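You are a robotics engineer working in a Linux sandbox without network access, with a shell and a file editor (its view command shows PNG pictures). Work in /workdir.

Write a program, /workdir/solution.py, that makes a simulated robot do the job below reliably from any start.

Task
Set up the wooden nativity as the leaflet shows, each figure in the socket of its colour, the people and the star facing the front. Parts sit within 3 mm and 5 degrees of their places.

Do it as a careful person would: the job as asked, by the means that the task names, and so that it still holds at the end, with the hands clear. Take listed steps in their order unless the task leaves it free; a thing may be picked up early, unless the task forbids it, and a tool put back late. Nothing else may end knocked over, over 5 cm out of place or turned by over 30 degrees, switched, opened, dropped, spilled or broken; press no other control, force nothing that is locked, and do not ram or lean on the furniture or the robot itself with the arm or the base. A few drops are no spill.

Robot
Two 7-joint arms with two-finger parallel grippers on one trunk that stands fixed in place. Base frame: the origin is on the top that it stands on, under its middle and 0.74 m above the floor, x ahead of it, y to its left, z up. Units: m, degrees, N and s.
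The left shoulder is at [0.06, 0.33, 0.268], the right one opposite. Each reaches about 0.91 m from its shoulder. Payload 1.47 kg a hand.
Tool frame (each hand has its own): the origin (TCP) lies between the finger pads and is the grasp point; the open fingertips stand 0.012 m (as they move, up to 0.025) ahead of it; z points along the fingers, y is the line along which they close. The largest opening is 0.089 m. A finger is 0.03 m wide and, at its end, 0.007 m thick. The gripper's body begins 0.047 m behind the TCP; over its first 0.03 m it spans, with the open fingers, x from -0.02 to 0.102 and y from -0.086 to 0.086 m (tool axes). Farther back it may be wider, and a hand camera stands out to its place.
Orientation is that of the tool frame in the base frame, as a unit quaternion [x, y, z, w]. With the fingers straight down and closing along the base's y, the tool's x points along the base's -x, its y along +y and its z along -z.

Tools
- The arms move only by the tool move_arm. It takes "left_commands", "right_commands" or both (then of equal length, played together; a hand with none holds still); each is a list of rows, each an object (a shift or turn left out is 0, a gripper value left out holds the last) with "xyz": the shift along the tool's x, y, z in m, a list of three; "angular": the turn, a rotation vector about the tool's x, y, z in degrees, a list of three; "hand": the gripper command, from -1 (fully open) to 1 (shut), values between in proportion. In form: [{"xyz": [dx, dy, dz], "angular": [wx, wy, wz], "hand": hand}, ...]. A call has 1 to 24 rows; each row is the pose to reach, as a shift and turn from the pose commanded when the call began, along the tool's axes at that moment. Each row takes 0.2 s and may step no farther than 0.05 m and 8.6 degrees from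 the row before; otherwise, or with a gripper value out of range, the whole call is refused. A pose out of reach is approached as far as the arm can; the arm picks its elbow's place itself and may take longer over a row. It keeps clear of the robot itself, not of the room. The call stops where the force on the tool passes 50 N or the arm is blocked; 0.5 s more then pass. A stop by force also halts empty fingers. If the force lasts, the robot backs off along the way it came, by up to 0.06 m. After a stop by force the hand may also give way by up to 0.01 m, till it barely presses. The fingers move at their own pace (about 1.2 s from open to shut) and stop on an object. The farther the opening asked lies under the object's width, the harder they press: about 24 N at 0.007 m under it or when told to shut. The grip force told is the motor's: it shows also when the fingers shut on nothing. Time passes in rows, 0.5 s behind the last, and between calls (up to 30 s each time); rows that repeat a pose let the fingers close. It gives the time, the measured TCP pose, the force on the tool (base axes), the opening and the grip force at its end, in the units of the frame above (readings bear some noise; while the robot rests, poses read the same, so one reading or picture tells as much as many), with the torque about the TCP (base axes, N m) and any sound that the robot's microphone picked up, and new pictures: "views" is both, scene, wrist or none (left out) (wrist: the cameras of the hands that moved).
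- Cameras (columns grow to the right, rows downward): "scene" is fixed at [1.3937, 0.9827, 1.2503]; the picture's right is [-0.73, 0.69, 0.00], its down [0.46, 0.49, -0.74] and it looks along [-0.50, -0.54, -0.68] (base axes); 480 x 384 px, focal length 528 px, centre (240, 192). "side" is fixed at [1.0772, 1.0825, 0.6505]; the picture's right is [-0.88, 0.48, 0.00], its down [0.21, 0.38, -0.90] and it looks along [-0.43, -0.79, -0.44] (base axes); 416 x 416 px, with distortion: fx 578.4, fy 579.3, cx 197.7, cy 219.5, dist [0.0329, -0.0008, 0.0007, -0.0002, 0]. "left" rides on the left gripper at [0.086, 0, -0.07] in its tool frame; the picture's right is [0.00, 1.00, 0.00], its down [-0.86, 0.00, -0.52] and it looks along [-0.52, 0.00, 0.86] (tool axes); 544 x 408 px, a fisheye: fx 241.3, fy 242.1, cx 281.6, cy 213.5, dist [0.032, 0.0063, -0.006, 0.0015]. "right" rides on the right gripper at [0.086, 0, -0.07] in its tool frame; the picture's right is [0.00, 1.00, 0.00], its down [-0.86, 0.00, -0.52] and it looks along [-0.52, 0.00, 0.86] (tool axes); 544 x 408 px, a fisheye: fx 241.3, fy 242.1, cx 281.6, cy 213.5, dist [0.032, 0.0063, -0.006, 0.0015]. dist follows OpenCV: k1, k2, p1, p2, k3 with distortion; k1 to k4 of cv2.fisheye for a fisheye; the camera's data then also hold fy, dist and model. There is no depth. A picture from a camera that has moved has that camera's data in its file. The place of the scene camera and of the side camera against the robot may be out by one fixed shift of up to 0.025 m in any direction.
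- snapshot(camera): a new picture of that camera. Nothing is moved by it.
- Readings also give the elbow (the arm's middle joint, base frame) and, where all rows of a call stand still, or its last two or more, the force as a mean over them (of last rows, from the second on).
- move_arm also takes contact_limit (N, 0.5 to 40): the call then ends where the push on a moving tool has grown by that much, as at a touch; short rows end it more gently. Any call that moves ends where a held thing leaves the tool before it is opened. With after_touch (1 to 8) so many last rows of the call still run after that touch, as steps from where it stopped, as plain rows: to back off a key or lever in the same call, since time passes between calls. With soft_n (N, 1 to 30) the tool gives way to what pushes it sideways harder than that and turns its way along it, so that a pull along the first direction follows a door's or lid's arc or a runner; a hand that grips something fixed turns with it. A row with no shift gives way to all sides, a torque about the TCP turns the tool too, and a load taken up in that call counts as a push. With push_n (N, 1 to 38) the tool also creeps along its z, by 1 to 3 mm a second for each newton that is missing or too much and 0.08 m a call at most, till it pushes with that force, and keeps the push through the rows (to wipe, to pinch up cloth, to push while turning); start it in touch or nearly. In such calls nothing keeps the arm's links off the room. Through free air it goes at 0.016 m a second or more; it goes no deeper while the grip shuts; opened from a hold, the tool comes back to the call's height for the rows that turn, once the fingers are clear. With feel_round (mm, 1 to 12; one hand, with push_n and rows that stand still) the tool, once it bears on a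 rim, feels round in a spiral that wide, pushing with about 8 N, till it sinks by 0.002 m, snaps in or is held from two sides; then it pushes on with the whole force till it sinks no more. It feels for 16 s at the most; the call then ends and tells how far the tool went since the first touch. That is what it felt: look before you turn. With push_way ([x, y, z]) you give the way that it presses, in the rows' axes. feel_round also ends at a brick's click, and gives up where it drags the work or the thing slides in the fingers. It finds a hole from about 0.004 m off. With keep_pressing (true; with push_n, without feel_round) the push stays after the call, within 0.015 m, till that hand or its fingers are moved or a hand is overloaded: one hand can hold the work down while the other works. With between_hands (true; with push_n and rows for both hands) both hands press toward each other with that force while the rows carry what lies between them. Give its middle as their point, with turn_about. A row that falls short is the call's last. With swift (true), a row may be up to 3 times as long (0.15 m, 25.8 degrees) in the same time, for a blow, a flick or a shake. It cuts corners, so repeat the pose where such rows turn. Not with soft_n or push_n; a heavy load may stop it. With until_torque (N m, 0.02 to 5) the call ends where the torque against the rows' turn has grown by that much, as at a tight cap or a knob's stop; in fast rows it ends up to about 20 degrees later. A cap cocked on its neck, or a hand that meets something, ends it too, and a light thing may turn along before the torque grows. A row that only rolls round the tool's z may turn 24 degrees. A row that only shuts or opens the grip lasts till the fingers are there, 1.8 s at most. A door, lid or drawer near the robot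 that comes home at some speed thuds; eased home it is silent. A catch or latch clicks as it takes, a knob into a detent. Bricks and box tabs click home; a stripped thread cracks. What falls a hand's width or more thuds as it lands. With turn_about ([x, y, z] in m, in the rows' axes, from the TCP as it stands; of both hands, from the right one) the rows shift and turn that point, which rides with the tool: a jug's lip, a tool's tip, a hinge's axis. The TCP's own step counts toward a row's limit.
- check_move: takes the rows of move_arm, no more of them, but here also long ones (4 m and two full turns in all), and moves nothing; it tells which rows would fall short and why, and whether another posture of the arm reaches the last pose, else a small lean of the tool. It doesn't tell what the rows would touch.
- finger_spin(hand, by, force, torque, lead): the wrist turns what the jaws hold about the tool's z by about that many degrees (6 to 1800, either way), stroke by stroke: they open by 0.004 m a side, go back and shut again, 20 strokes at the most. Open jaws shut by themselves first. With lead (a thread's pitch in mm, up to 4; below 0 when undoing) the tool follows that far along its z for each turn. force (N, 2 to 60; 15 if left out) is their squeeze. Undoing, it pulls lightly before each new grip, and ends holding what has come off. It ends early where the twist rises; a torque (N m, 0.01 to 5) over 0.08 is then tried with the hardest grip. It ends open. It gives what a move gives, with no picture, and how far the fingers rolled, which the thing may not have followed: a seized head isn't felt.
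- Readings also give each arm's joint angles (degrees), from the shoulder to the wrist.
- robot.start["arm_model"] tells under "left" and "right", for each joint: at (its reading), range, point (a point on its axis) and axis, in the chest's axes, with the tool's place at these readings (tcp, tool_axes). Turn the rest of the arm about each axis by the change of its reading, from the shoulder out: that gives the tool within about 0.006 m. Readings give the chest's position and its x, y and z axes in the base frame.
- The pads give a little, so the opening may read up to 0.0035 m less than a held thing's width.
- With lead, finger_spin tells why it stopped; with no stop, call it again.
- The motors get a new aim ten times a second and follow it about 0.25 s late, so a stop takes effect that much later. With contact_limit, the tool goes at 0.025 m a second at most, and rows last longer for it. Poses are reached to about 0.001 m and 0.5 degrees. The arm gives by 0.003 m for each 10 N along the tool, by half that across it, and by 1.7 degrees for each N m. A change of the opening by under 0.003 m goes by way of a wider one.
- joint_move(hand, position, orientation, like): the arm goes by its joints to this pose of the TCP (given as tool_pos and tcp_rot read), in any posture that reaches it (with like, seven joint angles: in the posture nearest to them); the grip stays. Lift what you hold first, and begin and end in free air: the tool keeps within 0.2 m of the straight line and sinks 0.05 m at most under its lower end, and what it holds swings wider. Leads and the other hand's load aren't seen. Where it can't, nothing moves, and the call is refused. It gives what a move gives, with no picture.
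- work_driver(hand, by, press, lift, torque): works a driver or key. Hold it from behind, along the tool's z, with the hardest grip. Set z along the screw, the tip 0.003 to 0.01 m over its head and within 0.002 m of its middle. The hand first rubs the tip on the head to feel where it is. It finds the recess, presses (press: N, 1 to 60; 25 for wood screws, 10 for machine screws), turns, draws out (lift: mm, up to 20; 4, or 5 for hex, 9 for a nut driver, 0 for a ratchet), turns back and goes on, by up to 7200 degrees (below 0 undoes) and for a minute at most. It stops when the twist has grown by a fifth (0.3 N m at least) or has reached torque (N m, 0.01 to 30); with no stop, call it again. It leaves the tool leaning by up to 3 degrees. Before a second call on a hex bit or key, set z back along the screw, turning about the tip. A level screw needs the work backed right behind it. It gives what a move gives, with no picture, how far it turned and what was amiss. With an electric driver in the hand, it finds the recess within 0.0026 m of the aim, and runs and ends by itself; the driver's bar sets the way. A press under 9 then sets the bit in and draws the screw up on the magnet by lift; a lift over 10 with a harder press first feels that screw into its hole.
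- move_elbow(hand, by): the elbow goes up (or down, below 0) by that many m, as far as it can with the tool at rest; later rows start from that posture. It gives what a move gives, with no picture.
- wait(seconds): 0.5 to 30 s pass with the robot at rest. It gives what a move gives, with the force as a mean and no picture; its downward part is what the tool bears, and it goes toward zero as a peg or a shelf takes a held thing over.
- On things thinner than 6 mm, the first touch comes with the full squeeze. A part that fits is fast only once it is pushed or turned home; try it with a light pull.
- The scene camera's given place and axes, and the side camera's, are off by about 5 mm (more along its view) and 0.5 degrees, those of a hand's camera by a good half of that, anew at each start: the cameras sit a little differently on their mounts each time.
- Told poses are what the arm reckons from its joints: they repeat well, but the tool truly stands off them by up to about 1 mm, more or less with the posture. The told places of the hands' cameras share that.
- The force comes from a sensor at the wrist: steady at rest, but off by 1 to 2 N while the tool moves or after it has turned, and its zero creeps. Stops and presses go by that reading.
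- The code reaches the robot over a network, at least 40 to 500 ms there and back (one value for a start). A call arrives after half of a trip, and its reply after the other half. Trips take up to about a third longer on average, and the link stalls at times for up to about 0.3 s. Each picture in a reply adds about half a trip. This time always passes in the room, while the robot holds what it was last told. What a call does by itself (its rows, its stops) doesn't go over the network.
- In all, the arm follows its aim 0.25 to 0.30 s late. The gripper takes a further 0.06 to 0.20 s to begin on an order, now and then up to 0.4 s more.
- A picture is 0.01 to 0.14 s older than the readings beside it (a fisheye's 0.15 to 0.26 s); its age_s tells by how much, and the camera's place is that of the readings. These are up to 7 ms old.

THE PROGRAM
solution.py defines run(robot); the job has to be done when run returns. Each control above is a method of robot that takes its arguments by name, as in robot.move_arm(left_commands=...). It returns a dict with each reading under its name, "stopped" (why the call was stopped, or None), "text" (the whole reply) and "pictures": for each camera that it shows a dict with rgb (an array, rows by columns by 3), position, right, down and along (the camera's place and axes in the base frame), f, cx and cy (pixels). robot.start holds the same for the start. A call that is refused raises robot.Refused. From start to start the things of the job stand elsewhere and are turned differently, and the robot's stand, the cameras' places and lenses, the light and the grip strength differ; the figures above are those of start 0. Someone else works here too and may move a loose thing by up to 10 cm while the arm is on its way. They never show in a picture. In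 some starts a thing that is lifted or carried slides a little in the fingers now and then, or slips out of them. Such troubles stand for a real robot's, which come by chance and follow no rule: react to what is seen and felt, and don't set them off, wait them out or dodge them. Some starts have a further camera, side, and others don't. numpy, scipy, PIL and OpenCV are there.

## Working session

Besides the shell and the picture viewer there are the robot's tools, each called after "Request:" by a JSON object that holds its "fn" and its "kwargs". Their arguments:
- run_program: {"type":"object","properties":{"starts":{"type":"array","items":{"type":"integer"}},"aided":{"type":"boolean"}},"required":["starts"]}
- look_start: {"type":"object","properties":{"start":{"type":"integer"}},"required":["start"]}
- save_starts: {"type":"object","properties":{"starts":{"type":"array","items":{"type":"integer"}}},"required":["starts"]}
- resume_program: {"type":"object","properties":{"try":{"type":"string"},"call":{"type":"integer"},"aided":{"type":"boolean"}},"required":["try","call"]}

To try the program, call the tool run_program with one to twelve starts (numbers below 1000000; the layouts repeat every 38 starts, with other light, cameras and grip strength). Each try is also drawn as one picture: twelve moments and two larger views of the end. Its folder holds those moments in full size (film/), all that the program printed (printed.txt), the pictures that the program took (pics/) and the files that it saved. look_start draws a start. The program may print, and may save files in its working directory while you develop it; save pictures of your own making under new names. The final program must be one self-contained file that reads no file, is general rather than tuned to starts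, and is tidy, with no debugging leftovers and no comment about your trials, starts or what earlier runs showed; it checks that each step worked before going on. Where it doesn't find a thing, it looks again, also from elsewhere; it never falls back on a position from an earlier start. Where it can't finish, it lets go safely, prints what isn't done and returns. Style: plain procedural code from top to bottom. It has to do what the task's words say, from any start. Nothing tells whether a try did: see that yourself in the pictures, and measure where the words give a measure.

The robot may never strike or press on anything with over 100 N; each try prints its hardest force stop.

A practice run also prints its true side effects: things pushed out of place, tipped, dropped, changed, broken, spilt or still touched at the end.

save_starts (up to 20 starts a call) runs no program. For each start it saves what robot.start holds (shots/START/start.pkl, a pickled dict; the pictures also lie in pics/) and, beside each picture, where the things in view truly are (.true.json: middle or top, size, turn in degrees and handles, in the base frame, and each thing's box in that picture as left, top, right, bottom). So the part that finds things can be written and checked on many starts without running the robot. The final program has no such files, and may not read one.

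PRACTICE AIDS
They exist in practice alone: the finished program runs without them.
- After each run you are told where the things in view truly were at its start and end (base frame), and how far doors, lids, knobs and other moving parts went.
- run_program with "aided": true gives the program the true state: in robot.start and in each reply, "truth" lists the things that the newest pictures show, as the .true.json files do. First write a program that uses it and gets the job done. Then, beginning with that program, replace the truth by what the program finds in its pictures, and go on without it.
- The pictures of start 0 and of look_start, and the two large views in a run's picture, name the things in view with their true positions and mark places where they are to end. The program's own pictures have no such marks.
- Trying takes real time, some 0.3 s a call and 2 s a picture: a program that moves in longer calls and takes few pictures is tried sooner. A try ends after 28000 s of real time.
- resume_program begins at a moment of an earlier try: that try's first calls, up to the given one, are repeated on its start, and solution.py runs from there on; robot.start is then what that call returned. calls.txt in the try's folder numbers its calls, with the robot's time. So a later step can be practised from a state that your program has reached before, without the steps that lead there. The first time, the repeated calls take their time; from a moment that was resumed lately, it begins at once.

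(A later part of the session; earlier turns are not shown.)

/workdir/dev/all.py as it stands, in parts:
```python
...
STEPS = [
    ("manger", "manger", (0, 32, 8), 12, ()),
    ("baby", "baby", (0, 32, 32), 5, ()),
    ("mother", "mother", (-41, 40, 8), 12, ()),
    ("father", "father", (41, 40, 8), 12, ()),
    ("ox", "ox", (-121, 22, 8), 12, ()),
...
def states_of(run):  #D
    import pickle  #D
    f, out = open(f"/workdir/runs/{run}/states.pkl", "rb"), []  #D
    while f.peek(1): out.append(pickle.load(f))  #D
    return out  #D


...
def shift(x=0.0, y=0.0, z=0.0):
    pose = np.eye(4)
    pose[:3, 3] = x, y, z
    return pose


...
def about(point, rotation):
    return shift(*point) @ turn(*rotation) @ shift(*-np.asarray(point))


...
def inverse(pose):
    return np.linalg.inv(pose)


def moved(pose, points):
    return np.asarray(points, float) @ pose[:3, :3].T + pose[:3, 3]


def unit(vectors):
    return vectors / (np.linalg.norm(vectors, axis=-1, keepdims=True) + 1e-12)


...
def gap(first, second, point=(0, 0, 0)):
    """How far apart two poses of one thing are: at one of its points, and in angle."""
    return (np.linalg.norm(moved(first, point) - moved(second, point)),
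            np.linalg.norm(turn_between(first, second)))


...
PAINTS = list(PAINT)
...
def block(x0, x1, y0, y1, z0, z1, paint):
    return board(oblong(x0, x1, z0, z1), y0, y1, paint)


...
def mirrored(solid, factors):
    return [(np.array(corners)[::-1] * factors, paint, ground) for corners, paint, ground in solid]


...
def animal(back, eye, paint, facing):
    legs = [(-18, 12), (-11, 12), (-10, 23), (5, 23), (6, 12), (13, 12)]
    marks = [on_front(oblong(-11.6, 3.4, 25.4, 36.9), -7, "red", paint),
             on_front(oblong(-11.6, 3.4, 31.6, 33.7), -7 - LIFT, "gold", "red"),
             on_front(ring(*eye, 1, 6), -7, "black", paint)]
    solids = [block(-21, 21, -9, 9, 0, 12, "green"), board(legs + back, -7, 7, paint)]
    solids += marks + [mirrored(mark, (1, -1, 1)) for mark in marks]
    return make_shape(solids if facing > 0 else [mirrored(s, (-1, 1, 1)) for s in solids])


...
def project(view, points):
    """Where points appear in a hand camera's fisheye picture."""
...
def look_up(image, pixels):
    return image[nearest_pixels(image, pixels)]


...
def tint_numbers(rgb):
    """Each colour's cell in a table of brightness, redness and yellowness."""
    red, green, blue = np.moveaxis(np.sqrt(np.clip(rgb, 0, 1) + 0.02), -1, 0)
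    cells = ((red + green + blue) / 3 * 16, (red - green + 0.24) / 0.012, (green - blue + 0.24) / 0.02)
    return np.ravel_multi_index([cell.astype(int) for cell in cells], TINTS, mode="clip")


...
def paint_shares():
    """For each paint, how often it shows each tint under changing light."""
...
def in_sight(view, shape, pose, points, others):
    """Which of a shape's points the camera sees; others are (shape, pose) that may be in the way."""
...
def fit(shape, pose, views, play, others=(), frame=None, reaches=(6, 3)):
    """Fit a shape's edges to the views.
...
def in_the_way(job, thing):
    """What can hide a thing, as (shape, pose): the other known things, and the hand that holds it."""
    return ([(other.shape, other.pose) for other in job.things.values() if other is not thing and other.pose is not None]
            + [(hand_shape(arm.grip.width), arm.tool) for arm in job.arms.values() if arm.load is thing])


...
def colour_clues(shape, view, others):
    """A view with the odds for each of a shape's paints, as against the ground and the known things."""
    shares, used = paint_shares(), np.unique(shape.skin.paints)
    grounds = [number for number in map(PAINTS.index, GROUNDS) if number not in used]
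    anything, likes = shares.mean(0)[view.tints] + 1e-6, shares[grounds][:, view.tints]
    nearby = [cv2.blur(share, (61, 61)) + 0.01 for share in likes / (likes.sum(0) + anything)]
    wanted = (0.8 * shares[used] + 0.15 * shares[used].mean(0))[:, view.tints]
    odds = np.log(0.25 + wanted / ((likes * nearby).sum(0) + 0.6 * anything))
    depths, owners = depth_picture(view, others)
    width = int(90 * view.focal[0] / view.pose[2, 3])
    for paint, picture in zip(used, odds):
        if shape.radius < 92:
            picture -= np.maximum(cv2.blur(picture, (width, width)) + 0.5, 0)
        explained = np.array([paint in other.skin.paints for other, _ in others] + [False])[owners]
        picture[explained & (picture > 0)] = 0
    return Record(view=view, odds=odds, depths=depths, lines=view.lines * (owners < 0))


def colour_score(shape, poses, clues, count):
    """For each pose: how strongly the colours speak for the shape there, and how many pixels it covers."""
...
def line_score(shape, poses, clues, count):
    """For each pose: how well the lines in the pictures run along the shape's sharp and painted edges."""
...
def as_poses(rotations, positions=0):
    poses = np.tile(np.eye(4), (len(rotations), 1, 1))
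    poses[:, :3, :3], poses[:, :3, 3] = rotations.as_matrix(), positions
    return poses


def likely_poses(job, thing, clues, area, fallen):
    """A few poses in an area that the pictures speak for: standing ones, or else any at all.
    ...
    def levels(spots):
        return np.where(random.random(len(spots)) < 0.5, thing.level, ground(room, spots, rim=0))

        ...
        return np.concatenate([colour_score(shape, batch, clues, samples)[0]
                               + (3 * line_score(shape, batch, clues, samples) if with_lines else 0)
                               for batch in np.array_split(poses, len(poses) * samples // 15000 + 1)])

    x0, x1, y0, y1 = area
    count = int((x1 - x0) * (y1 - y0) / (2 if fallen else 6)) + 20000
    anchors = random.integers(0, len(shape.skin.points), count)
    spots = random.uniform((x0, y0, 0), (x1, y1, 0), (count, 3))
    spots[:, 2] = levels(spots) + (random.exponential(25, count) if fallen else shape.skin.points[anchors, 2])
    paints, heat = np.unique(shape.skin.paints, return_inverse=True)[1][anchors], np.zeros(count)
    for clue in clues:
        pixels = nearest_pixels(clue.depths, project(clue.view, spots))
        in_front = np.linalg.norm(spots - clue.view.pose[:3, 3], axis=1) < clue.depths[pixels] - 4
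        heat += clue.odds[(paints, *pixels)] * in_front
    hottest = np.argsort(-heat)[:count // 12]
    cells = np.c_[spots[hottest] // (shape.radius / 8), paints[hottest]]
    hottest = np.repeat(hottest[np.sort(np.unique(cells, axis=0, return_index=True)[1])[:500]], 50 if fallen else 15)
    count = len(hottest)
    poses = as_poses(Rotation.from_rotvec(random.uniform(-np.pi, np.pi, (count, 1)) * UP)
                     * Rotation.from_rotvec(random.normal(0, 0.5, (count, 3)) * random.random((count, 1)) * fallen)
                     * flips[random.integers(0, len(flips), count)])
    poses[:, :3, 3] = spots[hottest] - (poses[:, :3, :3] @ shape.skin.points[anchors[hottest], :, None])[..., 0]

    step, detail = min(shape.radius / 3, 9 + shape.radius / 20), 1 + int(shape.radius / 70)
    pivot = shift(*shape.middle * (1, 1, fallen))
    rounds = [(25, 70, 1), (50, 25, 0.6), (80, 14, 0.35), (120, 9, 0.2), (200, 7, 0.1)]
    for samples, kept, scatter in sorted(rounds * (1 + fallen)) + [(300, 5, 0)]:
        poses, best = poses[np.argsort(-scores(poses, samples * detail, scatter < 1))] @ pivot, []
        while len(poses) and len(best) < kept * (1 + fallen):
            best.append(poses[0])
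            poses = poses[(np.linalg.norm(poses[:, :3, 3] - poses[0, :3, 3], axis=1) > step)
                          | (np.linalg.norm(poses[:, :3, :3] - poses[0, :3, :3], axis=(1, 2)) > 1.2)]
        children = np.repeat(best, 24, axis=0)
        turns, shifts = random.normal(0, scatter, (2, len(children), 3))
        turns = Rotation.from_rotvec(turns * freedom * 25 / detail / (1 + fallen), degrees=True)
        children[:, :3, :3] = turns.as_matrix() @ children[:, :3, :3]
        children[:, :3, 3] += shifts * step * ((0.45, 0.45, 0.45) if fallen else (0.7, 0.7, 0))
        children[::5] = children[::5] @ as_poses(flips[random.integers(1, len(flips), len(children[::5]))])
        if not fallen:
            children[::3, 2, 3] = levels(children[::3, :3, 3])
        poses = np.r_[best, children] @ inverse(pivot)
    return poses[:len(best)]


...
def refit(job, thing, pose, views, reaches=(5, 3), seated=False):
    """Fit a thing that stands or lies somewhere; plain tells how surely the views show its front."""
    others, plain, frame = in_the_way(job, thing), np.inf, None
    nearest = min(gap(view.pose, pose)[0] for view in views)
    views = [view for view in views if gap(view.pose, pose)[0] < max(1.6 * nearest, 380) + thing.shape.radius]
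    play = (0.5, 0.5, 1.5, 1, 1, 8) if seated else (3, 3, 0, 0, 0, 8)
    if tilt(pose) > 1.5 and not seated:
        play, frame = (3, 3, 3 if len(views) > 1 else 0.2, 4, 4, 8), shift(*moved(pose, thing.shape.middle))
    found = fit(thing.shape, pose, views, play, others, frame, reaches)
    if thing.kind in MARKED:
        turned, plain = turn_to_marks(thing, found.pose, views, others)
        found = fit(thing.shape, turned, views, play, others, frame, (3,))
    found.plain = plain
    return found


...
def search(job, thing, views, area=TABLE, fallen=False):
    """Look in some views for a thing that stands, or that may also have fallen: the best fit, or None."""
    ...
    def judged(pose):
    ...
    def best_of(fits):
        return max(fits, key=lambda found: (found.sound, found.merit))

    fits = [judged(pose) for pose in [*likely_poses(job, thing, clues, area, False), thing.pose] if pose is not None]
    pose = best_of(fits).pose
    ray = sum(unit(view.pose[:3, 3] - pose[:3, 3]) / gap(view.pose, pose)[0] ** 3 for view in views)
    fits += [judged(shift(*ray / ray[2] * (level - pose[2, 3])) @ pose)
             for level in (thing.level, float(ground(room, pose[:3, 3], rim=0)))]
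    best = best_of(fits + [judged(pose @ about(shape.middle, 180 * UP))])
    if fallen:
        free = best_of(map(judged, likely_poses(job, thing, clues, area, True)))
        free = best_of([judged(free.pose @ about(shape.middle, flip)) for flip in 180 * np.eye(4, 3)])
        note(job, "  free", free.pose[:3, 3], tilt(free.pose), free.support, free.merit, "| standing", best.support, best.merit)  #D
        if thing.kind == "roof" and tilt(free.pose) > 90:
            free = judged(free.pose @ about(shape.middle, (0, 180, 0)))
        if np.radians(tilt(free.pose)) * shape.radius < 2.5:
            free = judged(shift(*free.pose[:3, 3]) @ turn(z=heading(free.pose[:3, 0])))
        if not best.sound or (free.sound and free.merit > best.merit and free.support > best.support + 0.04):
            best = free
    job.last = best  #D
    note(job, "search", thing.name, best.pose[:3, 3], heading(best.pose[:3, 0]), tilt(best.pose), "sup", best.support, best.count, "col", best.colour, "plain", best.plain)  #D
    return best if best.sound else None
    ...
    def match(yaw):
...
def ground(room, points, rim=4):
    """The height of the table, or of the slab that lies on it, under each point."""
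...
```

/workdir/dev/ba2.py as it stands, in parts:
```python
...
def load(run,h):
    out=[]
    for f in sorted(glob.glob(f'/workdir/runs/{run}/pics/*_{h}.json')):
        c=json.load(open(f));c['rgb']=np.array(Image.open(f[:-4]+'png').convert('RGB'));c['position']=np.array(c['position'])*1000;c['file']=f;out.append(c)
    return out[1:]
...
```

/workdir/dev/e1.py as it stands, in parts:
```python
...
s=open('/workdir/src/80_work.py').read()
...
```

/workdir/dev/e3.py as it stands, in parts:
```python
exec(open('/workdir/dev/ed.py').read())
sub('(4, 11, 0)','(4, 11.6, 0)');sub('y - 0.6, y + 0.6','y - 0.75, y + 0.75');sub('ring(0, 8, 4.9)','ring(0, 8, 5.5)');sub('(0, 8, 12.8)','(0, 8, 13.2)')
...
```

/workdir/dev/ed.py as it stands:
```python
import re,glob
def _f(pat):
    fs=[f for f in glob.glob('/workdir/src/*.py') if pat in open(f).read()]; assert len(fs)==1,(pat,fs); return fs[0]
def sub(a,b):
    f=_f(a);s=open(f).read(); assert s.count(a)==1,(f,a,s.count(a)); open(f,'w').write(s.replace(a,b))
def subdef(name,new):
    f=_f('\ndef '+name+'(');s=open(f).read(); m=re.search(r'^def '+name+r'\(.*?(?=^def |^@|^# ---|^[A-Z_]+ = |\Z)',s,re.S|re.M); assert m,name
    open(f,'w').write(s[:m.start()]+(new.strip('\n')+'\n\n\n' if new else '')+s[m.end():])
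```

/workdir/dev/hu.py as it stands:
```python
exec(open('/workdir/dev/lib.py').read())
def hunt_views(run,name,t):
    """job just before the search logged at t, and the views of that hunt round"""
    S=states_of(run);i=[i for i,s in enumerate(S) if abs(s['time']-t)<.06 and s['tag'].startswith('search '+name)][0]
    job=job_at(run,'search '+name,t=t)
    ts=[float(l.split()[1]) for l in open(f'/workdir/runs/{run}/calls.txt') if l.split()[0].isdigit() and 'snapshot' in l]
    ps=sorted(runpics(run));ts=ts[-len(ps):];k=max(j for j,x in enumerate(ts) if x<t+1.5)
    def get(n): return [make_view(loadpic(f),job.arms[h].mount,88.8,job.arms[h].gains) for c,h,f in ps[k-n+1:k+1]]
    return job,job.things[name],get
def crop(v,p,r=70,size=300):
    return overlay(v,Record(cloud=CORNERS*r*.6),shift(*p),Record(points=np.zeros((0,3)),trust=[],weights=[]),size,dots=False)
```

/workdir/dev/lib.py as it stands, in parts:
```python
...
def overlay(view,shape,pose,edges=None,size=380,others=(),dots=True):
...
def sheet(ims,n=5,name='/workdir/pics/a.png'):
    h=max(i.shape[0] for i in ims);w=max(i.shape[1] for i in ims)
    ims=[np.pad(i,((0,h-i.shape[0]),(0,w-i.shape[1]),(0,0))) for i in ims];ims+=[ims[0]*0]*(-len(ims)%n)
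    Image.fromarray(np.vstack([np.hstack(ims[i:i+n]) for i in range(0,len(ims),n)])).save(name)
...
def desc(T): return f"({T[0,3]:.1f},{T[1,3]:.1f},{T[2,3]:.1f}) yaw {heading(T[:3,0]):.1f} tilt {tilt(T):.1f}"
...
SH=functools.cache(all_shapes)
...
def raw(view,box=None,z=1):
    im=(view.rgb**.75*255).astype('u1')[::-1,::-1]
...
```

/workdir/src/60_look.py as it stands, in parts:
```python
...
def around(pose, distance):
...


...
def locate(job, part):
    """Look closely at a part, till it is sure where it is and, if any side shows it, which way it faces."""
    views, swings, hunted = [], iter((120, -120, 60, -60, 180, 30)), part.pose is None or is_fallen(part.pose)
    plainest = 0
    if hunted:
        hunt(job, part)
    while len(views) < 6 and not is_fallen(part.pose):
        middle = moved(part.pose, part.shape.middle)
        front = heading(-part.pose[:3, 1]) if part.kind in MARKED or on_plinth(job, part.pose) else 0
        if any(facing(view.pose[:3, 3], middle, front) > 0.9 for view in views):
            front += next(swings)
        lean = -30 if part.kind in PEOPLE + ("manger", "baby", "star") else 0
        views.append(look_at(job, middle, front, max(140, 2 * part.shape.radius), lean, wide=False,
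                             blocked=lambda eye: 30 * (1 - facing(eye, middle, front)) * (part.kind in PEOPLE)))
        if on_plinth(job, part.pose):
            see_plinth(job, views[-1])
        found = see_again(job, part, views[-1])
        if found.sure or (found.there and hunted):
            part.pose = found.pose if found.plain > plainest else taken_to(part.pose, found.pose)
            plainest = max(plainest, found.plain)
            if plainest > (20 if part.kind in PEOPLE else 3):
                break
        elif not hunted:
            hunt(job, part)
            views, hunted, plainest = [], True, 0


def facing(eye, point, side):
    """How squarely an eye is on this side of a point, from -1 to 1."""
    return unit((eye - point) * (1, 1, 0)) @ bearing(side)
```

View /workdir/pics/a.png

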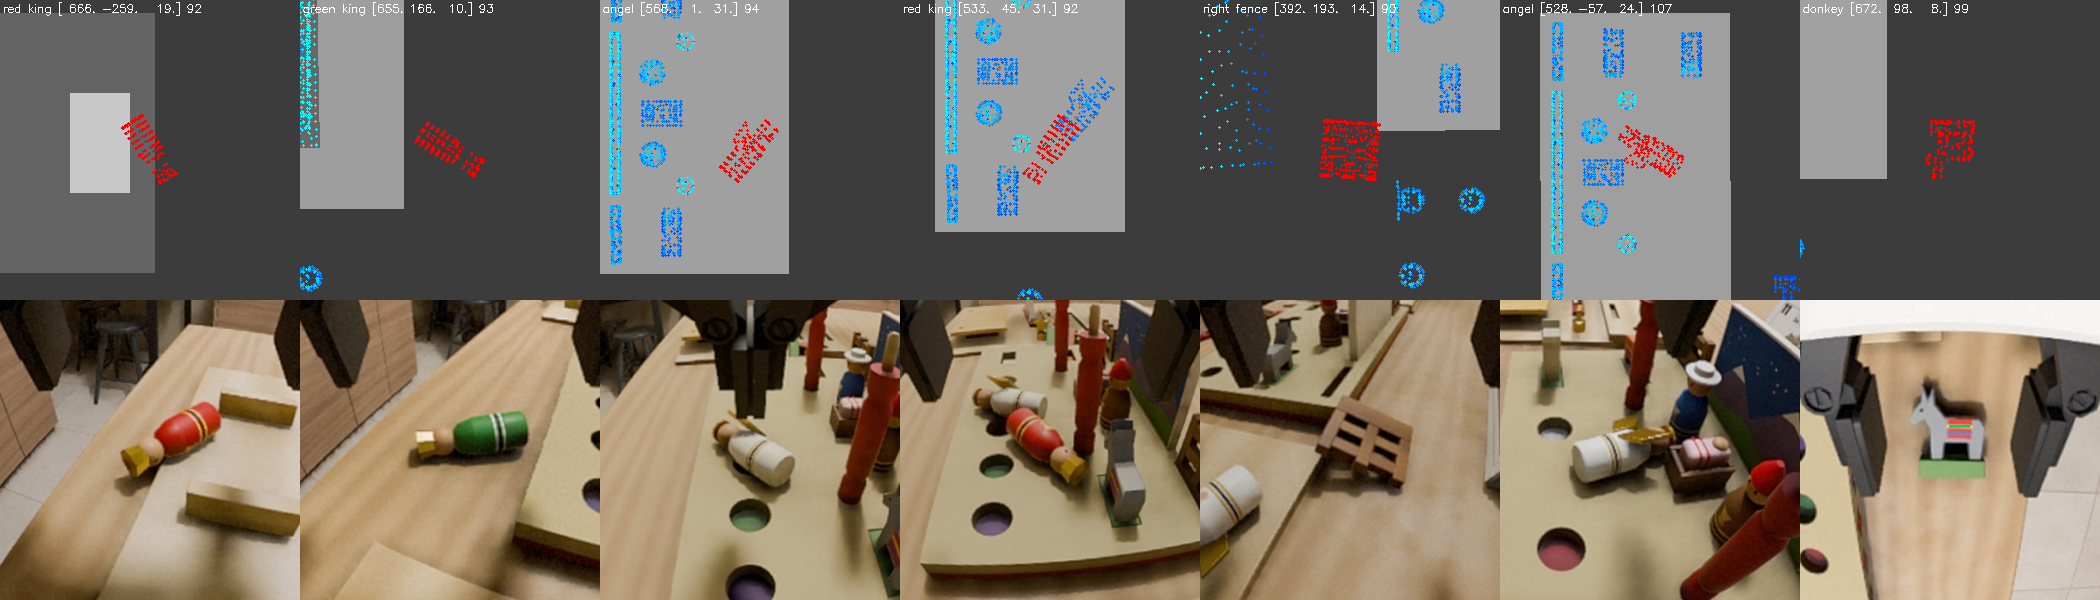

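```bash
cd /workdir && cp -r src dev/src_031 && python3 - <<'E'
exec(open('/workdir/dev/ed.py').read())
sub('''    solids += marks + [mirrored(mark, (1, -1, 1)) for mark in marks]
''','''    solids += marks
''')
sub('''        play, frame = (3, 3, 3 if len(views) > 1 else 0.2, 4, 4, 8), shift(*moved(pose, thing.shape.middle))
''','''        play = (3, 3, 3, 4, 4, 8) if len(views) > 1 else (3, 3, 0, 0, 0, 8)
        frame = shift(*moved(pose, thing.shape.middle))
''')
E
sed -i 's/facing(view.pose/squareness(view.pose/; s/1 - facing(eye/1 - squareness(eye/; s/^def facing(eye/def squareness(eye/' src/60_look.py
cat > dev/hset.py <<'E'
exec(open('/workdir/dev/hu.py').read())
import re
cases=[]
for run in sys.argv[1:]:
    S=states_of(run);L=open(f'/workdir/runs/{run}/log.txt').read().split('\n')
    for i,l in enumerate(L):
        m=re.match(r'\s*([\d.]+) search ([a-z ]+) \[.*sup ([\d.]+)',l)
        if m and 'free' in L[i-1] and ('  off ' in L[i+1]) and float(m[3])>.5:
            t=float(m[1]);p=[s for s in S if abs(s['time']-t)<.06 and s['tag'].startswith('off')][0]['poses'][m[2]]
            cases.append((run,m[2],t,moved(p,SH()[dict((s[0],s[1]) for s in STEPS)[m[2]]].middle),3,p))
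cases+=[(*c,None) for c in (('031_start304','star',2017.1,(549,14,26),3),('031_start304','llama',2255.1,(574,-121,23),3),('031_start311','ox',964.1,(484,-208,20),3),('031_start311','llama',1741.1,(577,398,25),5),('031_start318','mother',805.8,(510,401,19),5),('031_start318','llama',2365.3,(614,-112,26),3))]
pickle.dump(cases,open('/workdir/dev/hset.pkl','wb'));print(len(cases),[c[1] for c in cases])
E
timeout 300 python3 dev/hset.py 031_start304 031_start311 031_start318 031_start325
cat > dev/ht.py <<'E'
exec(open('/workdir/dev/hu.py').read())
from multiprocessing import Pool
cases=pickle.load(open('/workdir/dev/hset.pkl','rb'));states_of=functools.cache(states_of)
def one(i):
    run,name,t,p,n,T=cases[i];job,part,get=hunt_views(run,name,t);views=get(n);out=[];t0=time.time()
    for seed in range(int(sys.argv[1])):
        job.random=np.random.default_rng(seed);part.pose=shift(p[0]+30,p[1]-20,8)
        f=search(job,part,views,around(part.pose,130+part.shape.radius),fallen=True);b=job.last;d=np.linalg.norm(moved(b.pose,part.shape.middle)-p)
        ax=0 if T is None else np.degrees(np.arccos(np.clip(T[:3,2]@b.pose[:3,2],-1,1)))
        out.append(('ok' if f and d<12 and ax<15 else 'FALSE' if f else 'miss')+f'({d:.0f},{ax:.0f},{b.support:.2f})')
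    return f'{i} {name} '+' '.join(out)+f' {time.time()-t0:.0f}s'
ids=eval(sys.argv[2]) if len(sys.argv)>2 else range(len(cases))
with Pool(2) as P_:
    for r in P_.imap(one,ids): print(r,end=' | ',flush=True)
E
timeout 280 python3 dev/ht.py 2 "range(-6,0)"
```

```text
68 ['manger', 'mother', 'mother', 'mother', 'father', 'ox', 'left fence', 'right post', 'red king', 'red king', 'red king', 'red king', 'green king', 'green king', 'green king', 'purple king', 'purple king', 'mother', 'mother', 'father', 'father', 'left post', 'angel', 'angel', 'angel', 'red king', 'red king', 'red king', 'purple king', 'purple king', 'manger', 'manger', 'manger', 'baby', 'baby', 'baby', 'baby', 'baby', 'father', 'ox', 'left fence', 'right fence', 'right fence', 'right post', 'angel', 'red king', 'red king', 'green king', 'green king', 'purple king', 'baby', 'mother', 'father', 'donkey', 'donkey', 'donkey', 'donkey', 'llama', 'angel', 'angel', 'red king', 'green king', 'star', 'llama', 'ox', 'llama', 'mother', 'llama']
-6 star miss(153,0,0.33) miss(150,0,0.46) 3s | -5 llama miss(127,0,0.59) miss(140,0,0.00) 3s | -4 ox miss(17,0,0.29) miss(10,0,0.28) 3s | -3 llama miss(204,0,0.28) miss(215,0,0.24) 4s | -2 mother miss(3,0,0.65) miss(3,0,0.64) 7s | -1 llama miss(101,0,0.20) miss(109,0,0.25) 3s | 
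```

```bash
cd /workdir && python3 - <<'E'
exec(open('/workdir/dev/ed.py').read())
sub('''        if not fallen:
            children[::3, 2, 3] = levels(children[::3, :3, 3])
''','''        if fallen:
            children[:, 2, 3] = np.clip(children[:, 2, 3], 3, ground(room, children[:, :3, 3]) + shape.radius + 10)
        else:
            children[::3, 2, 3] = levels(children[::3, :3, 3])
''')
sub('''(random.exponential(25, count) if fallen''','''(random.exponential(10 + shape.radius / 6, count) if fallen''')
E
sed -n 1,58p src/30_vision.py; sed -n 1,32p src/20_shapes.py
cat > dev/t.py <<'E'
exec(open('/workdir/dev/hu.py').read())
cases=pickle.load(open('/workdir/dev/hset.pkl','rb'));ims=[]
for i in (-6,-5,-4,-3,-1):
    run,name,t,p,n,T=cases[i];job,part,get=hunt_views(run,name,t);views=get(n);sh=part.shape
    clues=[colour_clues(sh,v,in_the_way(job,part)) for v in views];rng=np.random.default_rng(0)
    R=as_poses(Rotation.random(20000,random_state=0),p+rng.normal(0,5,(20000,3)))@shift(*-sh.middle)
    sc=lambda R,n:np.concatenate([colour_score(sh,b,clues,n)[0]+3*line_score(sh,b,clues,n) for b in np.array_split(R,len(R)*n//15000+1)])
    for k,s in ((60,1),(40,.6),(30,.3),(20,.15)):
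        R=R[np.argsort(-sc(R,100 if s==1 else 300))[:k]];C=np.repeat(R,60,0)
        R=np.r_[R,C@shift(*sh.middle)@as_poses(Rotation.from_rotvec(rng.normal(0,.2*s,(len(C),3))),rng.normal(0,3*s,(len(C),3)))@shift(*-sh.middle)]
    T=R[np.argmax(sc(R,300))];f=refit(job,part,T,views);f=refit(job,part,f.pose,views)
    part.pose=shift(p[0]+30,p[1]-20,8);L=likely_poses(job,part,clues,around(part.pose,130+sh.radius),True)
    print(name,'local best',sc(T[None],300),colour_score(sh,T[None],clues,300),round(f.support,2),'| global',sc(L,300).round(),np.linalg.norm(L[:,:3,:3]@sh.middle+L[:,:3,3]-p,axis=1).round())
    ims+=[overlay(v,sh,f.pose,size=250) for v in views[:3]]
sheet(ims,6)
E
timeout 400 python3 dev/t.py
```

```text
# ---------------------------------------------------------------- pictures

def project(view, points):
    """Where points appear in a hand camera's fisheye picture."""
    local = (points - view.pose[:3, 3]) @ view.pose[:3, :3]
    off_axis = np.sqrt(local[..., 0] ** 2 + local[..., 1] ** 2) + 1e-9
    angle = np.minimum(np.arctan2(off_axis, local[..., 2]), 1.6)
    square, (k1, k2, k3, k4) = angle * angle, view.dist
    bent = angle * (1 + square * (k1 + square * (k2 + square * (k3 + square * k4))))
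    return local[..., :2] * (bent / off_axis)[..., None] * view.focal + view.centre


def sample(image, pixels):
    grid = np.asarray(pixels, np.float32).reshape(len(pixels), -1, 2)
    values = cv2.remap(image, grid, None, cv2.INTER_LINEAR)
    return values.reshape(pixels.shape[:-1] + image.shape[2:])


def nearest_pixels(image, pixels):
    """Rows and columns of the nearest pixels; outside the picture, those of its border."""
    return (np.clip(pixels[..., 1] + 0.5, 0, image.shape[0] - 1).astype(int),
            np.clip(pixels[..., 0] + 0.5, 0, image.shape[1] - 1).astype(int))


def look_up(image, pixels):
    return image[nearest_pixels(image, pixels)]


TINTS = (16, 64, 40)


def tint_numbers(rgb):
    """Each colour's cell in a table of brightness, redness and yellowness."""
    red, green, blue = np.moveaxis(np.sqrt(np.clip(rgb, 0, 1) + 0.02), -1, 0)
    cells = ((red + green + blue) / 3 * 16, (red - green + 0.24) / 0.012, (green - blue + 0.24) / 0.02)
    return np.ravel_multi_index([cell.astype(int) for cell in cells], TINTS, mode="clip")


def tint_shares(tints):
    counts = np.bincount(tints, minlength=np.prod(TINTS)).reshape(TINTS)
    return gaussian_filter(counts.astype(np.float32) / len(tints), 0.6).ravel()


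@functools.cache
def paint_shares():
    """For each paint, how often it shows each tint under changing light."""
    random, count = np.random.default_rng(0), 60000
    blends = random.dirichlet([0.6, 0.8, 0.5, 0.08], count)
    gains = np.exp(random.normal(0, 0.08, (count, 1)) + random.normal(0, 0.012, (count, 3)))
    grain = random.normal(0, 1.5, (count, 3))
    return np.array([tint_shares(tint_numbers((blends @ (looks + [SHEEN]) * gains + grain) / 255))
                     for looks in PAINT.values()])


def make_view(picture, mount, opening, gains=(1, 1, 1)):
    """A picture with its camera, which truly sits at mount from its told pose; gains undo its colour cast."""
    told = shift(*np.array(picture["position"]) * 1000)
    axes = np.c_[picture["right"], picture["down"], picture["along"]]
# ---------------------------------------------------------------- shapes

# How each paint looks in the shade, in the light, and where it glints.
PAINT = {
    "blue": [(12, 20, 32), (22, 62, 118), (70, 100, 145)],
    "green": [(10, 14, 0), (30, 80, 25), (80, 105, 60)],
    "purple": [(28, 12, 20), (80, 42, 100), (115, 80, 125)],
    "red": [(45, 4, 0), (150, 18, 3), (185, 95, 82)],
    "brown": [(16, 5, 0), (90, 50, 6), (150, 112, 82)],
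    "white": [(80, 62, 40), (188, 187, 182), (215, 205, 188)],
    "cream": [(85, 65, 34), (160, 146, 118), (192, 183, 162)],
    "grey": [(32, 27, 18), (100, 97, 88), (145, 142, 138)],
    "orange": [(55, 20, 0), (175, 85, 15), (200, 135, 92)],
    "pink": [(100, 58, 45), (170, 120, 112), (200, 163, 158)],
    "gold": [(68, 40, 0), (175, 130, 12), (205, 175, 110)],
    "skin": [(66, 34, 6), (155, 105, 50), (185, 140, 100)],
    "black": [(8, 4, 2), (25, 20, 15), (60, 50, 40)],
    "straw": [(100, 70, 4), (190, 152, 72), (215, 185, 135)],
    "hay": [(90, 66, 20), (180, 155, 85), (195, 175, 125)],
    "night": [(6, 8, 14), (20, 30, 50), (46, 86, 152)],
    "hill": [(19, 10, 8), (55, 35, 35), (125, 106, 140)],
    "grass": [(12, 16, 0), (40, 60, 16), (110, 152, 60)],
    "peg": [(80, 50, 18), (160, 130, 85), (200, 180, 145)],
    "sand": [(85, 67, 32), (168, 148, 104), (196, 182, 148)],
    "hole": [(8, 3, 0), (60, 30, 20), (100, 85, 60)],
    "paper": [(70, 60, 46), (165, 159, 149), (204, 198, 189)],
    "wood": [(85, 58, 24), (168, 131, 88), (216, 187, 153)],
    "tray": [(80, 57, 28), (168, 143, 104), (210, 196, 172)],
    "tiles": [(85, 70, 55), (155, 141, 124), (200, 189, 176)]}
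SHEEN = (235, 222, 208)
GROUNDS = ("wood", "tray", "tiles", "paper", "sand", "straw")
LIT = (np.array(list(PAINT.values()))[:, 1] / 255) ** 2.2 + 0.005
star local best [2844.98] (array([2786.89]), array([1228.82])) 0.37 | global [8641. 7973. 7673. 7628. 7213. 6997. 6944. 6889. 6848. 6694.] [142. 144. 142. 143. 141. 143. 147. 144. 142. 142.]
llama local best [859.92] (array([140.21]), array([2541.98])) 0.41 | global [601. 148. 141. 135. 105.  94.  87.  77.  72.  72.] [ 16. 203. 219. 214. 192. 225. 203. 217. 230. 205.]
ox local best [12556.27] (array([12390.34]), array([8575.23])) 0.2 | global [10993. 10534. 10175.  9927.  9578.  8967.  8199.  7994.  7806.  7723.] [14. 16.  7. 30. 21. 10. 16.  9. 28. 15.]
llama local best [2322.3] (array([-424.07]), array([6504.97])) 0.73 | global [1263. 1203. 1044.  879.  874.  828.  817.  759.  713.  589.] [203. 211. 210. 202. 212. 216. 205. 205. 223. 220.]
llama local best [-9.49] (array([-66.31]), array([5689.74])) 0.22 | global [1408. 1388.  892.  877.  819.  760.  586.  569.  567.  510.] [ 94. 100. 115. 106. 102.  91.  85. 187. 106. 121.]
```

View /workdir/pics/a.png

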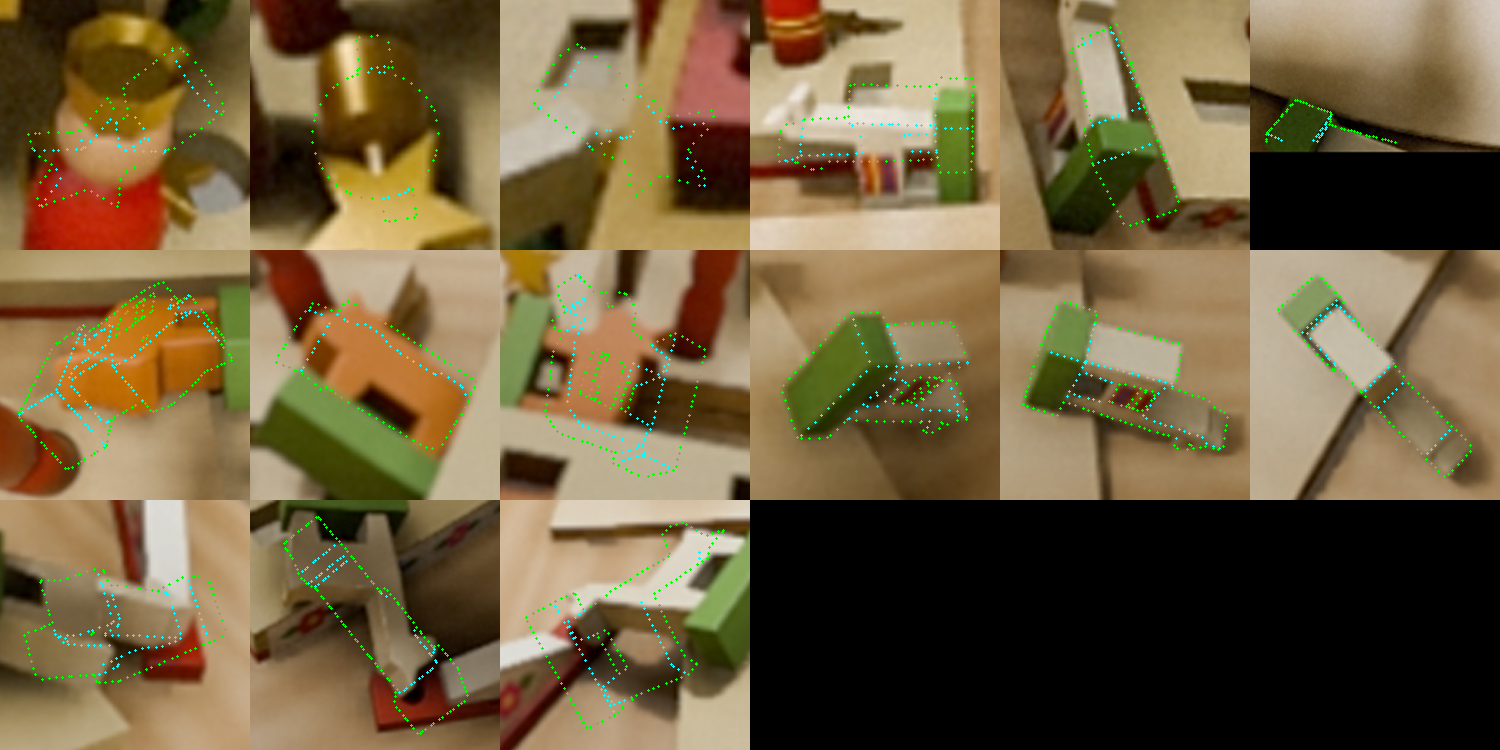

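```bash
cd /workdir && cat > dev/t1.py <<'E'
exec(open('/workdir/dev/hu.py').read())
import collections
cases=pickle.load(open('/workdir/dev/hset.pkl','rb'));states_of=functools.cache(states_of);C=collections.defaultdict(list)
for run,name,t,p,n,T in cases[:-6:2]:
    job,part,get=hunt_views(run,name,t);part.pose=T
    for v in get(3):
      for o in job.parts:
        if o.pose is None or gap(o.pose,v.pose)[0]>300 or o.kind in('wall',): continue
        f=fit(o.shape,o.pose,[v],(1,1,1,.1,.1,1),in_the_way(job,o),reaches=(3,))
        if f.support<.55: continue
        sk=o.shape.skin;k=np.arange(min(500,len(sk.points)));pts=sk.points[k];w=moved(f.pose,pts)
        ok=in_sight(v,o.shape,f.pose,pts,in_the_way(job,o))&(((sk.normals[k]@f.pose[:3,:3].T)*unit(v.pose[:3,3]-w)).sum(1)>.45)&(cKDTree(o.shape.edges.points[o.shape.edges.sharp|(o.shape.edges.paints[:,0]!=o.shape.edges.paints[:,1])]).query(pts)[0]>2)
        for c,pa in zip(look_up(v.rgb,project(v,w[ok])),sk.paints[k][ok]): C[o.kind if PAINTS[pa]!='green' or 'king' in o.kind else 'foot',PAINTS[pa]].append(c*255)
pickle.dump(dict(C),open('/workdir/dev/cols.pkl','wb'))
for k,c in sorted(C.items()):
    c=np.array(c)
    if len(c)<60: continue
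    s=paint_shares();t=tint_numbers(c/255);o=np.log(.25+s[PAINTS.index(k[1])][t]/(s.mean(0)[t]+1e-6));i=np.argsort(c.sum(1))
    print(k,len(c),*[tuple(int(x) for x in np.median(c[j],0)) for j in np.split(i,(np.array([.08,.3,.7,.92])*len(i)).astype(int))],'odds',np.array([o[j].mean() for j in np.split(i,(np.array([.08,.3,.7,.92])*len(i)).astype(int))]).round(1))
E
timeout 500 python3 dev/t1.py
```

```text
('angel', 'gold') 313 (35, 21, 0) (59, 38, 0) (105, 76, 6) (150, 112, 13) (201, 173, 127) odds [-1.3  2.4  2.5  2.   0.1]
('angel', 'skin') 285 (45, 22, 0) (66, 35, 3) (102, 66, 27) (169, 126, 85) (184, 145, 108) odds [0.1 0.5 1.7 2.5 1.5]
('angel', 'white') 1279 (45, 32, 15) (73, 57, 32) (120, 105, 83) (177, 170, 156) (198, 194, 184) odds [-1.2 -0.3  0.7  2.1  2.6]
('baby', 'pink') 1081 (22, 5, 2) (56, 30, 17) (116, 78, 69) (178, 151, 145) (202, 172, 170) odds [-1.4 -1.2  2.4  2.2  1.8]
('baby', 'skin') 94 (75, 44, 17) (129, 86, 56) (171, 126, 90) (185, 149, 114) (191, 154, 123) odds [1.3 2.4 2.4 1.  0.9]
('donkey', 'grey') 1661 (8, 6, 2) (30, 24, 14) (49, 42, 31) (120, 116, 108) (147, 145, 142) odds [-1.3 -0.2  1.3  2.3  1.5]
('father', 'brown') 1609 (13, 3, 0) (31, 12, 0) (59, 29, 3) (98, 54, 18) (133, 87, 53) odds [1.  3.  2.8 2.  1.3]
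('father', 'red') 461 (46, 1, 0) (66, 3, 0) (107, 7, 0) (164, 29, 17) (187, 58, 44) odds [2.2 2.3 1.9 2.  3.2]
('father', 'skin') 253 (30, 14, 0) (55, 26, 1) (90, 53, 11) (155, 111, 63) (177, 139, 104) odds [-1.1  0.5  0.6  2.5  1.2]
('fence', 'brown') 1081 (11, 3, 0) (25, 10, 0) (46, 22, 1) (99, 57, 15) (139, 91, 51) odds [0.8 2.8 3.  2.6 1. ]
('foot', 'green') 1153 (4, 4, 0) (11, 13, 0) (20, 23, 2) (47, 65, 18) (105, 139, 76) odds [-0.   1.9  0.5 -0.9  1.9]
('gable', 'white') 65 (61, 41, 15) (72, 50, 23) (87, 58, 26) (210, 206, 205) (216, 213, 213) odds [-1.4 -1.4 -1.3  2.8  2.9]
('green king', 'gold') 216 (43, 23, 0) (59, 32, 0) (96, 57, 0) (131, 91, 8) (204, 166, 119) odds [-0.5  1.5  2.4  2.2  1.1]
('green king', 'green') 1620 (7, 12, 0) (13, 24, 0) (24, 46, 8) (44, 96, 32) (79, 129, 65) odds [2.1 1.8 1.4 2.5 2.6]
('green king', 'skin') 276 (38, 18, 1) (67, 37, 5) (118, 78, 34) (171, 122, 77) (188, 148, 107) odds [-0.6  0.4  1.9  2.8  1.9]
('llama', 'cream') 481 (48, 37, 18) (78, 57, 28) (127, 109, 77) (184, 171, 145) (204, 194, 177) odds [-0.6  0.2  1.3  2.1  0.2]
('manger', 'brown') 906 (12, 2, 0) (25, 9, 0) (44, 22, 1) (112, 70, 34) (140, 103, 72) odds [1.  2.9 3.  1.8 2. ]
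('manger', 'hay') 61 (19, 9, 0) (28, 15, 0) (91, 65, 11) (102, 75, 17) (120, 81, 32) odds [-1.4 -1.4 -0.5 -0.6 -1.1]
('mother', 'blue') 1263 (3, 4, 9) (9, 13, 22) (17, 33, 51) (30, 67, 112) (66, 98, 146) odds [-1.2 -0.2  1.5  2.7  2.7]
('mother', 'skin') 257 (35, 16, 2) (54, 28, 4) (78, 49, 25) (145, 99, 58) (172, 132, 97) odds [-1.1  0.1  1.1  2.7  1.6]
('mother', 'white') 137 (22, 14, 7) (53, 41, 29) (112, 97, 79) (183, 179, 161) (193, 188, 172) odds [-1.4 -1.   0.8  2.2  2.5]
('ox', 'orange') 918 (21, 5, 0) (56, 19, 0) (82, 32, 0) (177, 95, 25) (210, 126, 69) odds [-1.1  2.9  2.9  2.2  3.2]
('post', 'peg') 196 (56, 32, 8) (72, 45, 15) (91, 61, 24) (152, 113, 71) (186, 160, 121) odds [-0.5  0.1  0.4  1.4  1.9]
('post', 'red') 3225 (20, 1, 0) (42, 5, 0) (61, 9, 0) (87, 16, 0) (133, 30, 3) odds [-0.8  2.5  2.8  1.5  0.5]
('purple king', 'gold') 360 (37, 21, 0) (58, 36, 0) (111, 70, 1) (144, 108, 15) (199, 161, 105) odds [-0.4  2.7  2.5  2.5  0.4]
('purple king', 'purple') 2252 (15, 4, 7) (27, 11, 19) (47, 24, 45) (79, 46, 98) (105, 73, 127) odds [0.1 2.  2.6 3.  2.6]
('purple king', 'skin') 310 (59, 28, 4) (77, 40, 5) (111, 68, 32) (165, 118, 74) (186, 141, 102) odds [0.5 0.3 1.6 2.7 1.7]
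('red king', 'gold') 243 (35, 22, 0) (64, 36, 0) (107, 67, 2) (142, 102, 10) (206, 168, 91) odds [-1.3  1.7  2.5  2.4  1.5]
('red king', 'red') 1609 (31, 1, 0) (53, 4, 0) (94, 7, 0) (165, 32, 15) (195, 74, 63) odds [1.1 2.7 1.8 2.5 2.6]
('red king', 'skin') 301 (50, 23, 0) (66, 34, 3) (114, 69, 32) (167, 120, 79) (193, 149, 109) odds [0.2 0.4 2.  2.8 1.9]
('roof', 'straw') 348 (77, 48, 0) (95, 66, 2) (188, 157, 91) (208, 173, 110) (213, 182, 125) odds [0.2 1.5 2.1 2.7 2.5]
('star', 'gold') 93 (49, 28, 0) (94, 55, 0) (124, 80, 2) (148, 97, 0) (164, 110, 6) odds [0.9 3.  2.5 2.2 1.1]
```

```bash
cd /workdir && python3 - <<'E'
exec(open('/workdir/dev/ed.py').read())
sub('''    "cream": [(85, 65, 34), (160, 146, 118), (192, 183, 162)],
''','''    "cream": [(78, 58, 30), (165, 151, 123), (210, 201, 184)],
    "turf": [(13, 15, 0), (62, 92, 18), (122, 155, 90)],
''')
sub('''block(-21, 21, -9, 9, 0, 12, "green")''','''block(-21, 21, -9, 9, 0, 12, "turf")''')
sub('''    blends = random.dirichlet([0.6, 0.8, 0.5, 0.08], count)
''','''    blends = random.dirichlet([0.6, 0.8, 0.5, 0.08], count)
    blends[::12] = random.uniform(0.45, 1, (count // 12, 1)) * (1, 0, 0, 0)
''')
sub('''        explained = np.array([paint in other.skin.paints for other, _ in others] + [False])[owners]
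        picture[explained & (picture > 0)] = 0
''','''        np.minimum(picture, np.log(np.maximum(shares[paint][view.tints] / explained, 1)), out=picture)
''')
sub('''    width = int(90 * view.focal[0] / view.pose[2, 3])
''','''    explained = np.array([shares[np.unique(other.skin.paints)].max(0) for other, _ in others] + [0 * shares[0]])
    explained, width = explained[owners, view.tints] + 1e-6, int(90 * view.focal[0] / view.pose[2, 3])
''')
sub('''        children[::5] = children[::5] @ as_poses(flips[random.integers(1, len(flips), len(children[::5]))])
''','''        children[::5] = children[::5] @ random.choice(mistakes, len(children[::5]))
''')
sub('''    rounds = [(25, 70, 1)''','''    hubs = [shape.middle] + [shape.skin.points[shape.skin.paints == paint].mean(0)
                             for paint in np.unique(shape.skin.paints[:20]) if fallen]
    mistakes = inverse(pivot) @ [about(hub, flip) for hub in hubs for flip in flips.as_rotvec(degrees=True)] @ pivot
    rounds = [(25, 70, 1)''')
sub('''        free = best_of(map(judged, likely_poses(job, thing, clues, area, True)))
        free = best_of([judged(free.pose @ about(shape.middle, flip)) for flip in 180 * np.eye(4, 3)])
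''','''        fits = []
        for _ in range(5):
            free = best_of(map(judged, likely_poses(job, thing, clues, area, True)))
            fits += [judged(free.pose @ about(shape.middle, flip)) for flip in 180 * np.eye(4, 3)]
            free = best_of(fits)
            if any(found.sound and found.support > 0.58 for found in (free, best)):
                break
''')
E
timeout 280 python3 dev/ht.py 2 "range(-6,0)"; timeout 290 python3 dev/t.py
```

```text
-6 star miss(146,0,0.36) miss(148,0,0.31) 13s | -5 llama ok(1,0,0.75) ok(1,0,0.74) 3s | -4 ox FALSE(13,0,0.67) FALSE(13,0,0.65) 7s | -3 llama ok(1,0,0.73) ok(1,0,0.73) 5s | -2 mother miss(3,0,0.65) miss(3,0,0.66) 26s | -1 llama ok(1,0,0.68) ok(1,0,0.68) 5s | star local best [3122.71] (array([2980.02]), array([1289.36])) 0.4 | global [6374. 6133. 5961. 5909. 5891. 5600. 5455. 5405. 5155. 5108.] [144. 146. 146. 144. 142. 144. 146. 142. 142. 146.]
llama local best [5758.65] (array([4776.98]), array([4908.62])) 0.67 | global [4650. 4539. 3768. 3309. 3211. 3072. 2759. 2559. 2194. 2139.] [ 5.  4. 15. 10. 28. 21. 12. 23. 13. 22.]
ox local best [18133.1] (array([17407.35]), array([8437.75])) 0.67 | global [15280. 14728. 13944. 13720. 12892. 12709. 11292. 10842.  9938.  9539.] [20. 12. 13. 11. 20. 15. 11. 22. 10. 22.]
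llama local best [7621.71] (array([4922.52]), array([6505.27])) 0.73 | global [6942. 4488. 3624. 2935. 2732. 2368. 2355. 2335. 2175. 2117.] [ 2.  5.  7.  3. 11. 14. 12. 19.  6. 32.]
llama local best [8423.89] (array([6414.98]), array([8002.47])) 0.68 | global [7477. 6670. 6665. 6156. 5896. 5692. 5488. 5323. 5239. 5127.] [ 3.  8. 41. 18. 24.  8. 20. 17. 58. 41.]
```

```bash
cd /workdir && cat > dev/t2.py <<'E'
exec(open('/workdir/dev/hu.py').read())
cases=pickle.load(open('/workdir/dev/hset.pkl','rb'));ims=[]
run,name,t,p,n,T=cases[-6];job,part,get=hunt_views(run,name,t);views=get(n);sh=part.shape
clues=[colour_clues(sh,v,in_the_way(job,part)) for v in views]
part.pose=shift(p[0]+30,p[1]-20,8);L=likely_poses(job,part,clues,around(part.pose,130+sh.radius),True);print(desc(L[0]))
for c in clues:
    im=raw(c.view)[::-1,::-1].copy()
    for q in project(c.view,moved(L[0],sh.cloud)): cv2.circle(im,tuple(int(x) for x in q),1,(0,255,0))
    ims.append(im)
ims+=[np.dstack([np.clip(c.odds[0]*50+100,0,255)]*3).astype('u1') for c in clues]
sheet(ims,3)
E
timeout 200 python3 dev/t2.py
```

```text
(485.7,-54.6,153.3) yaw 149.9 tilt 104.2
```

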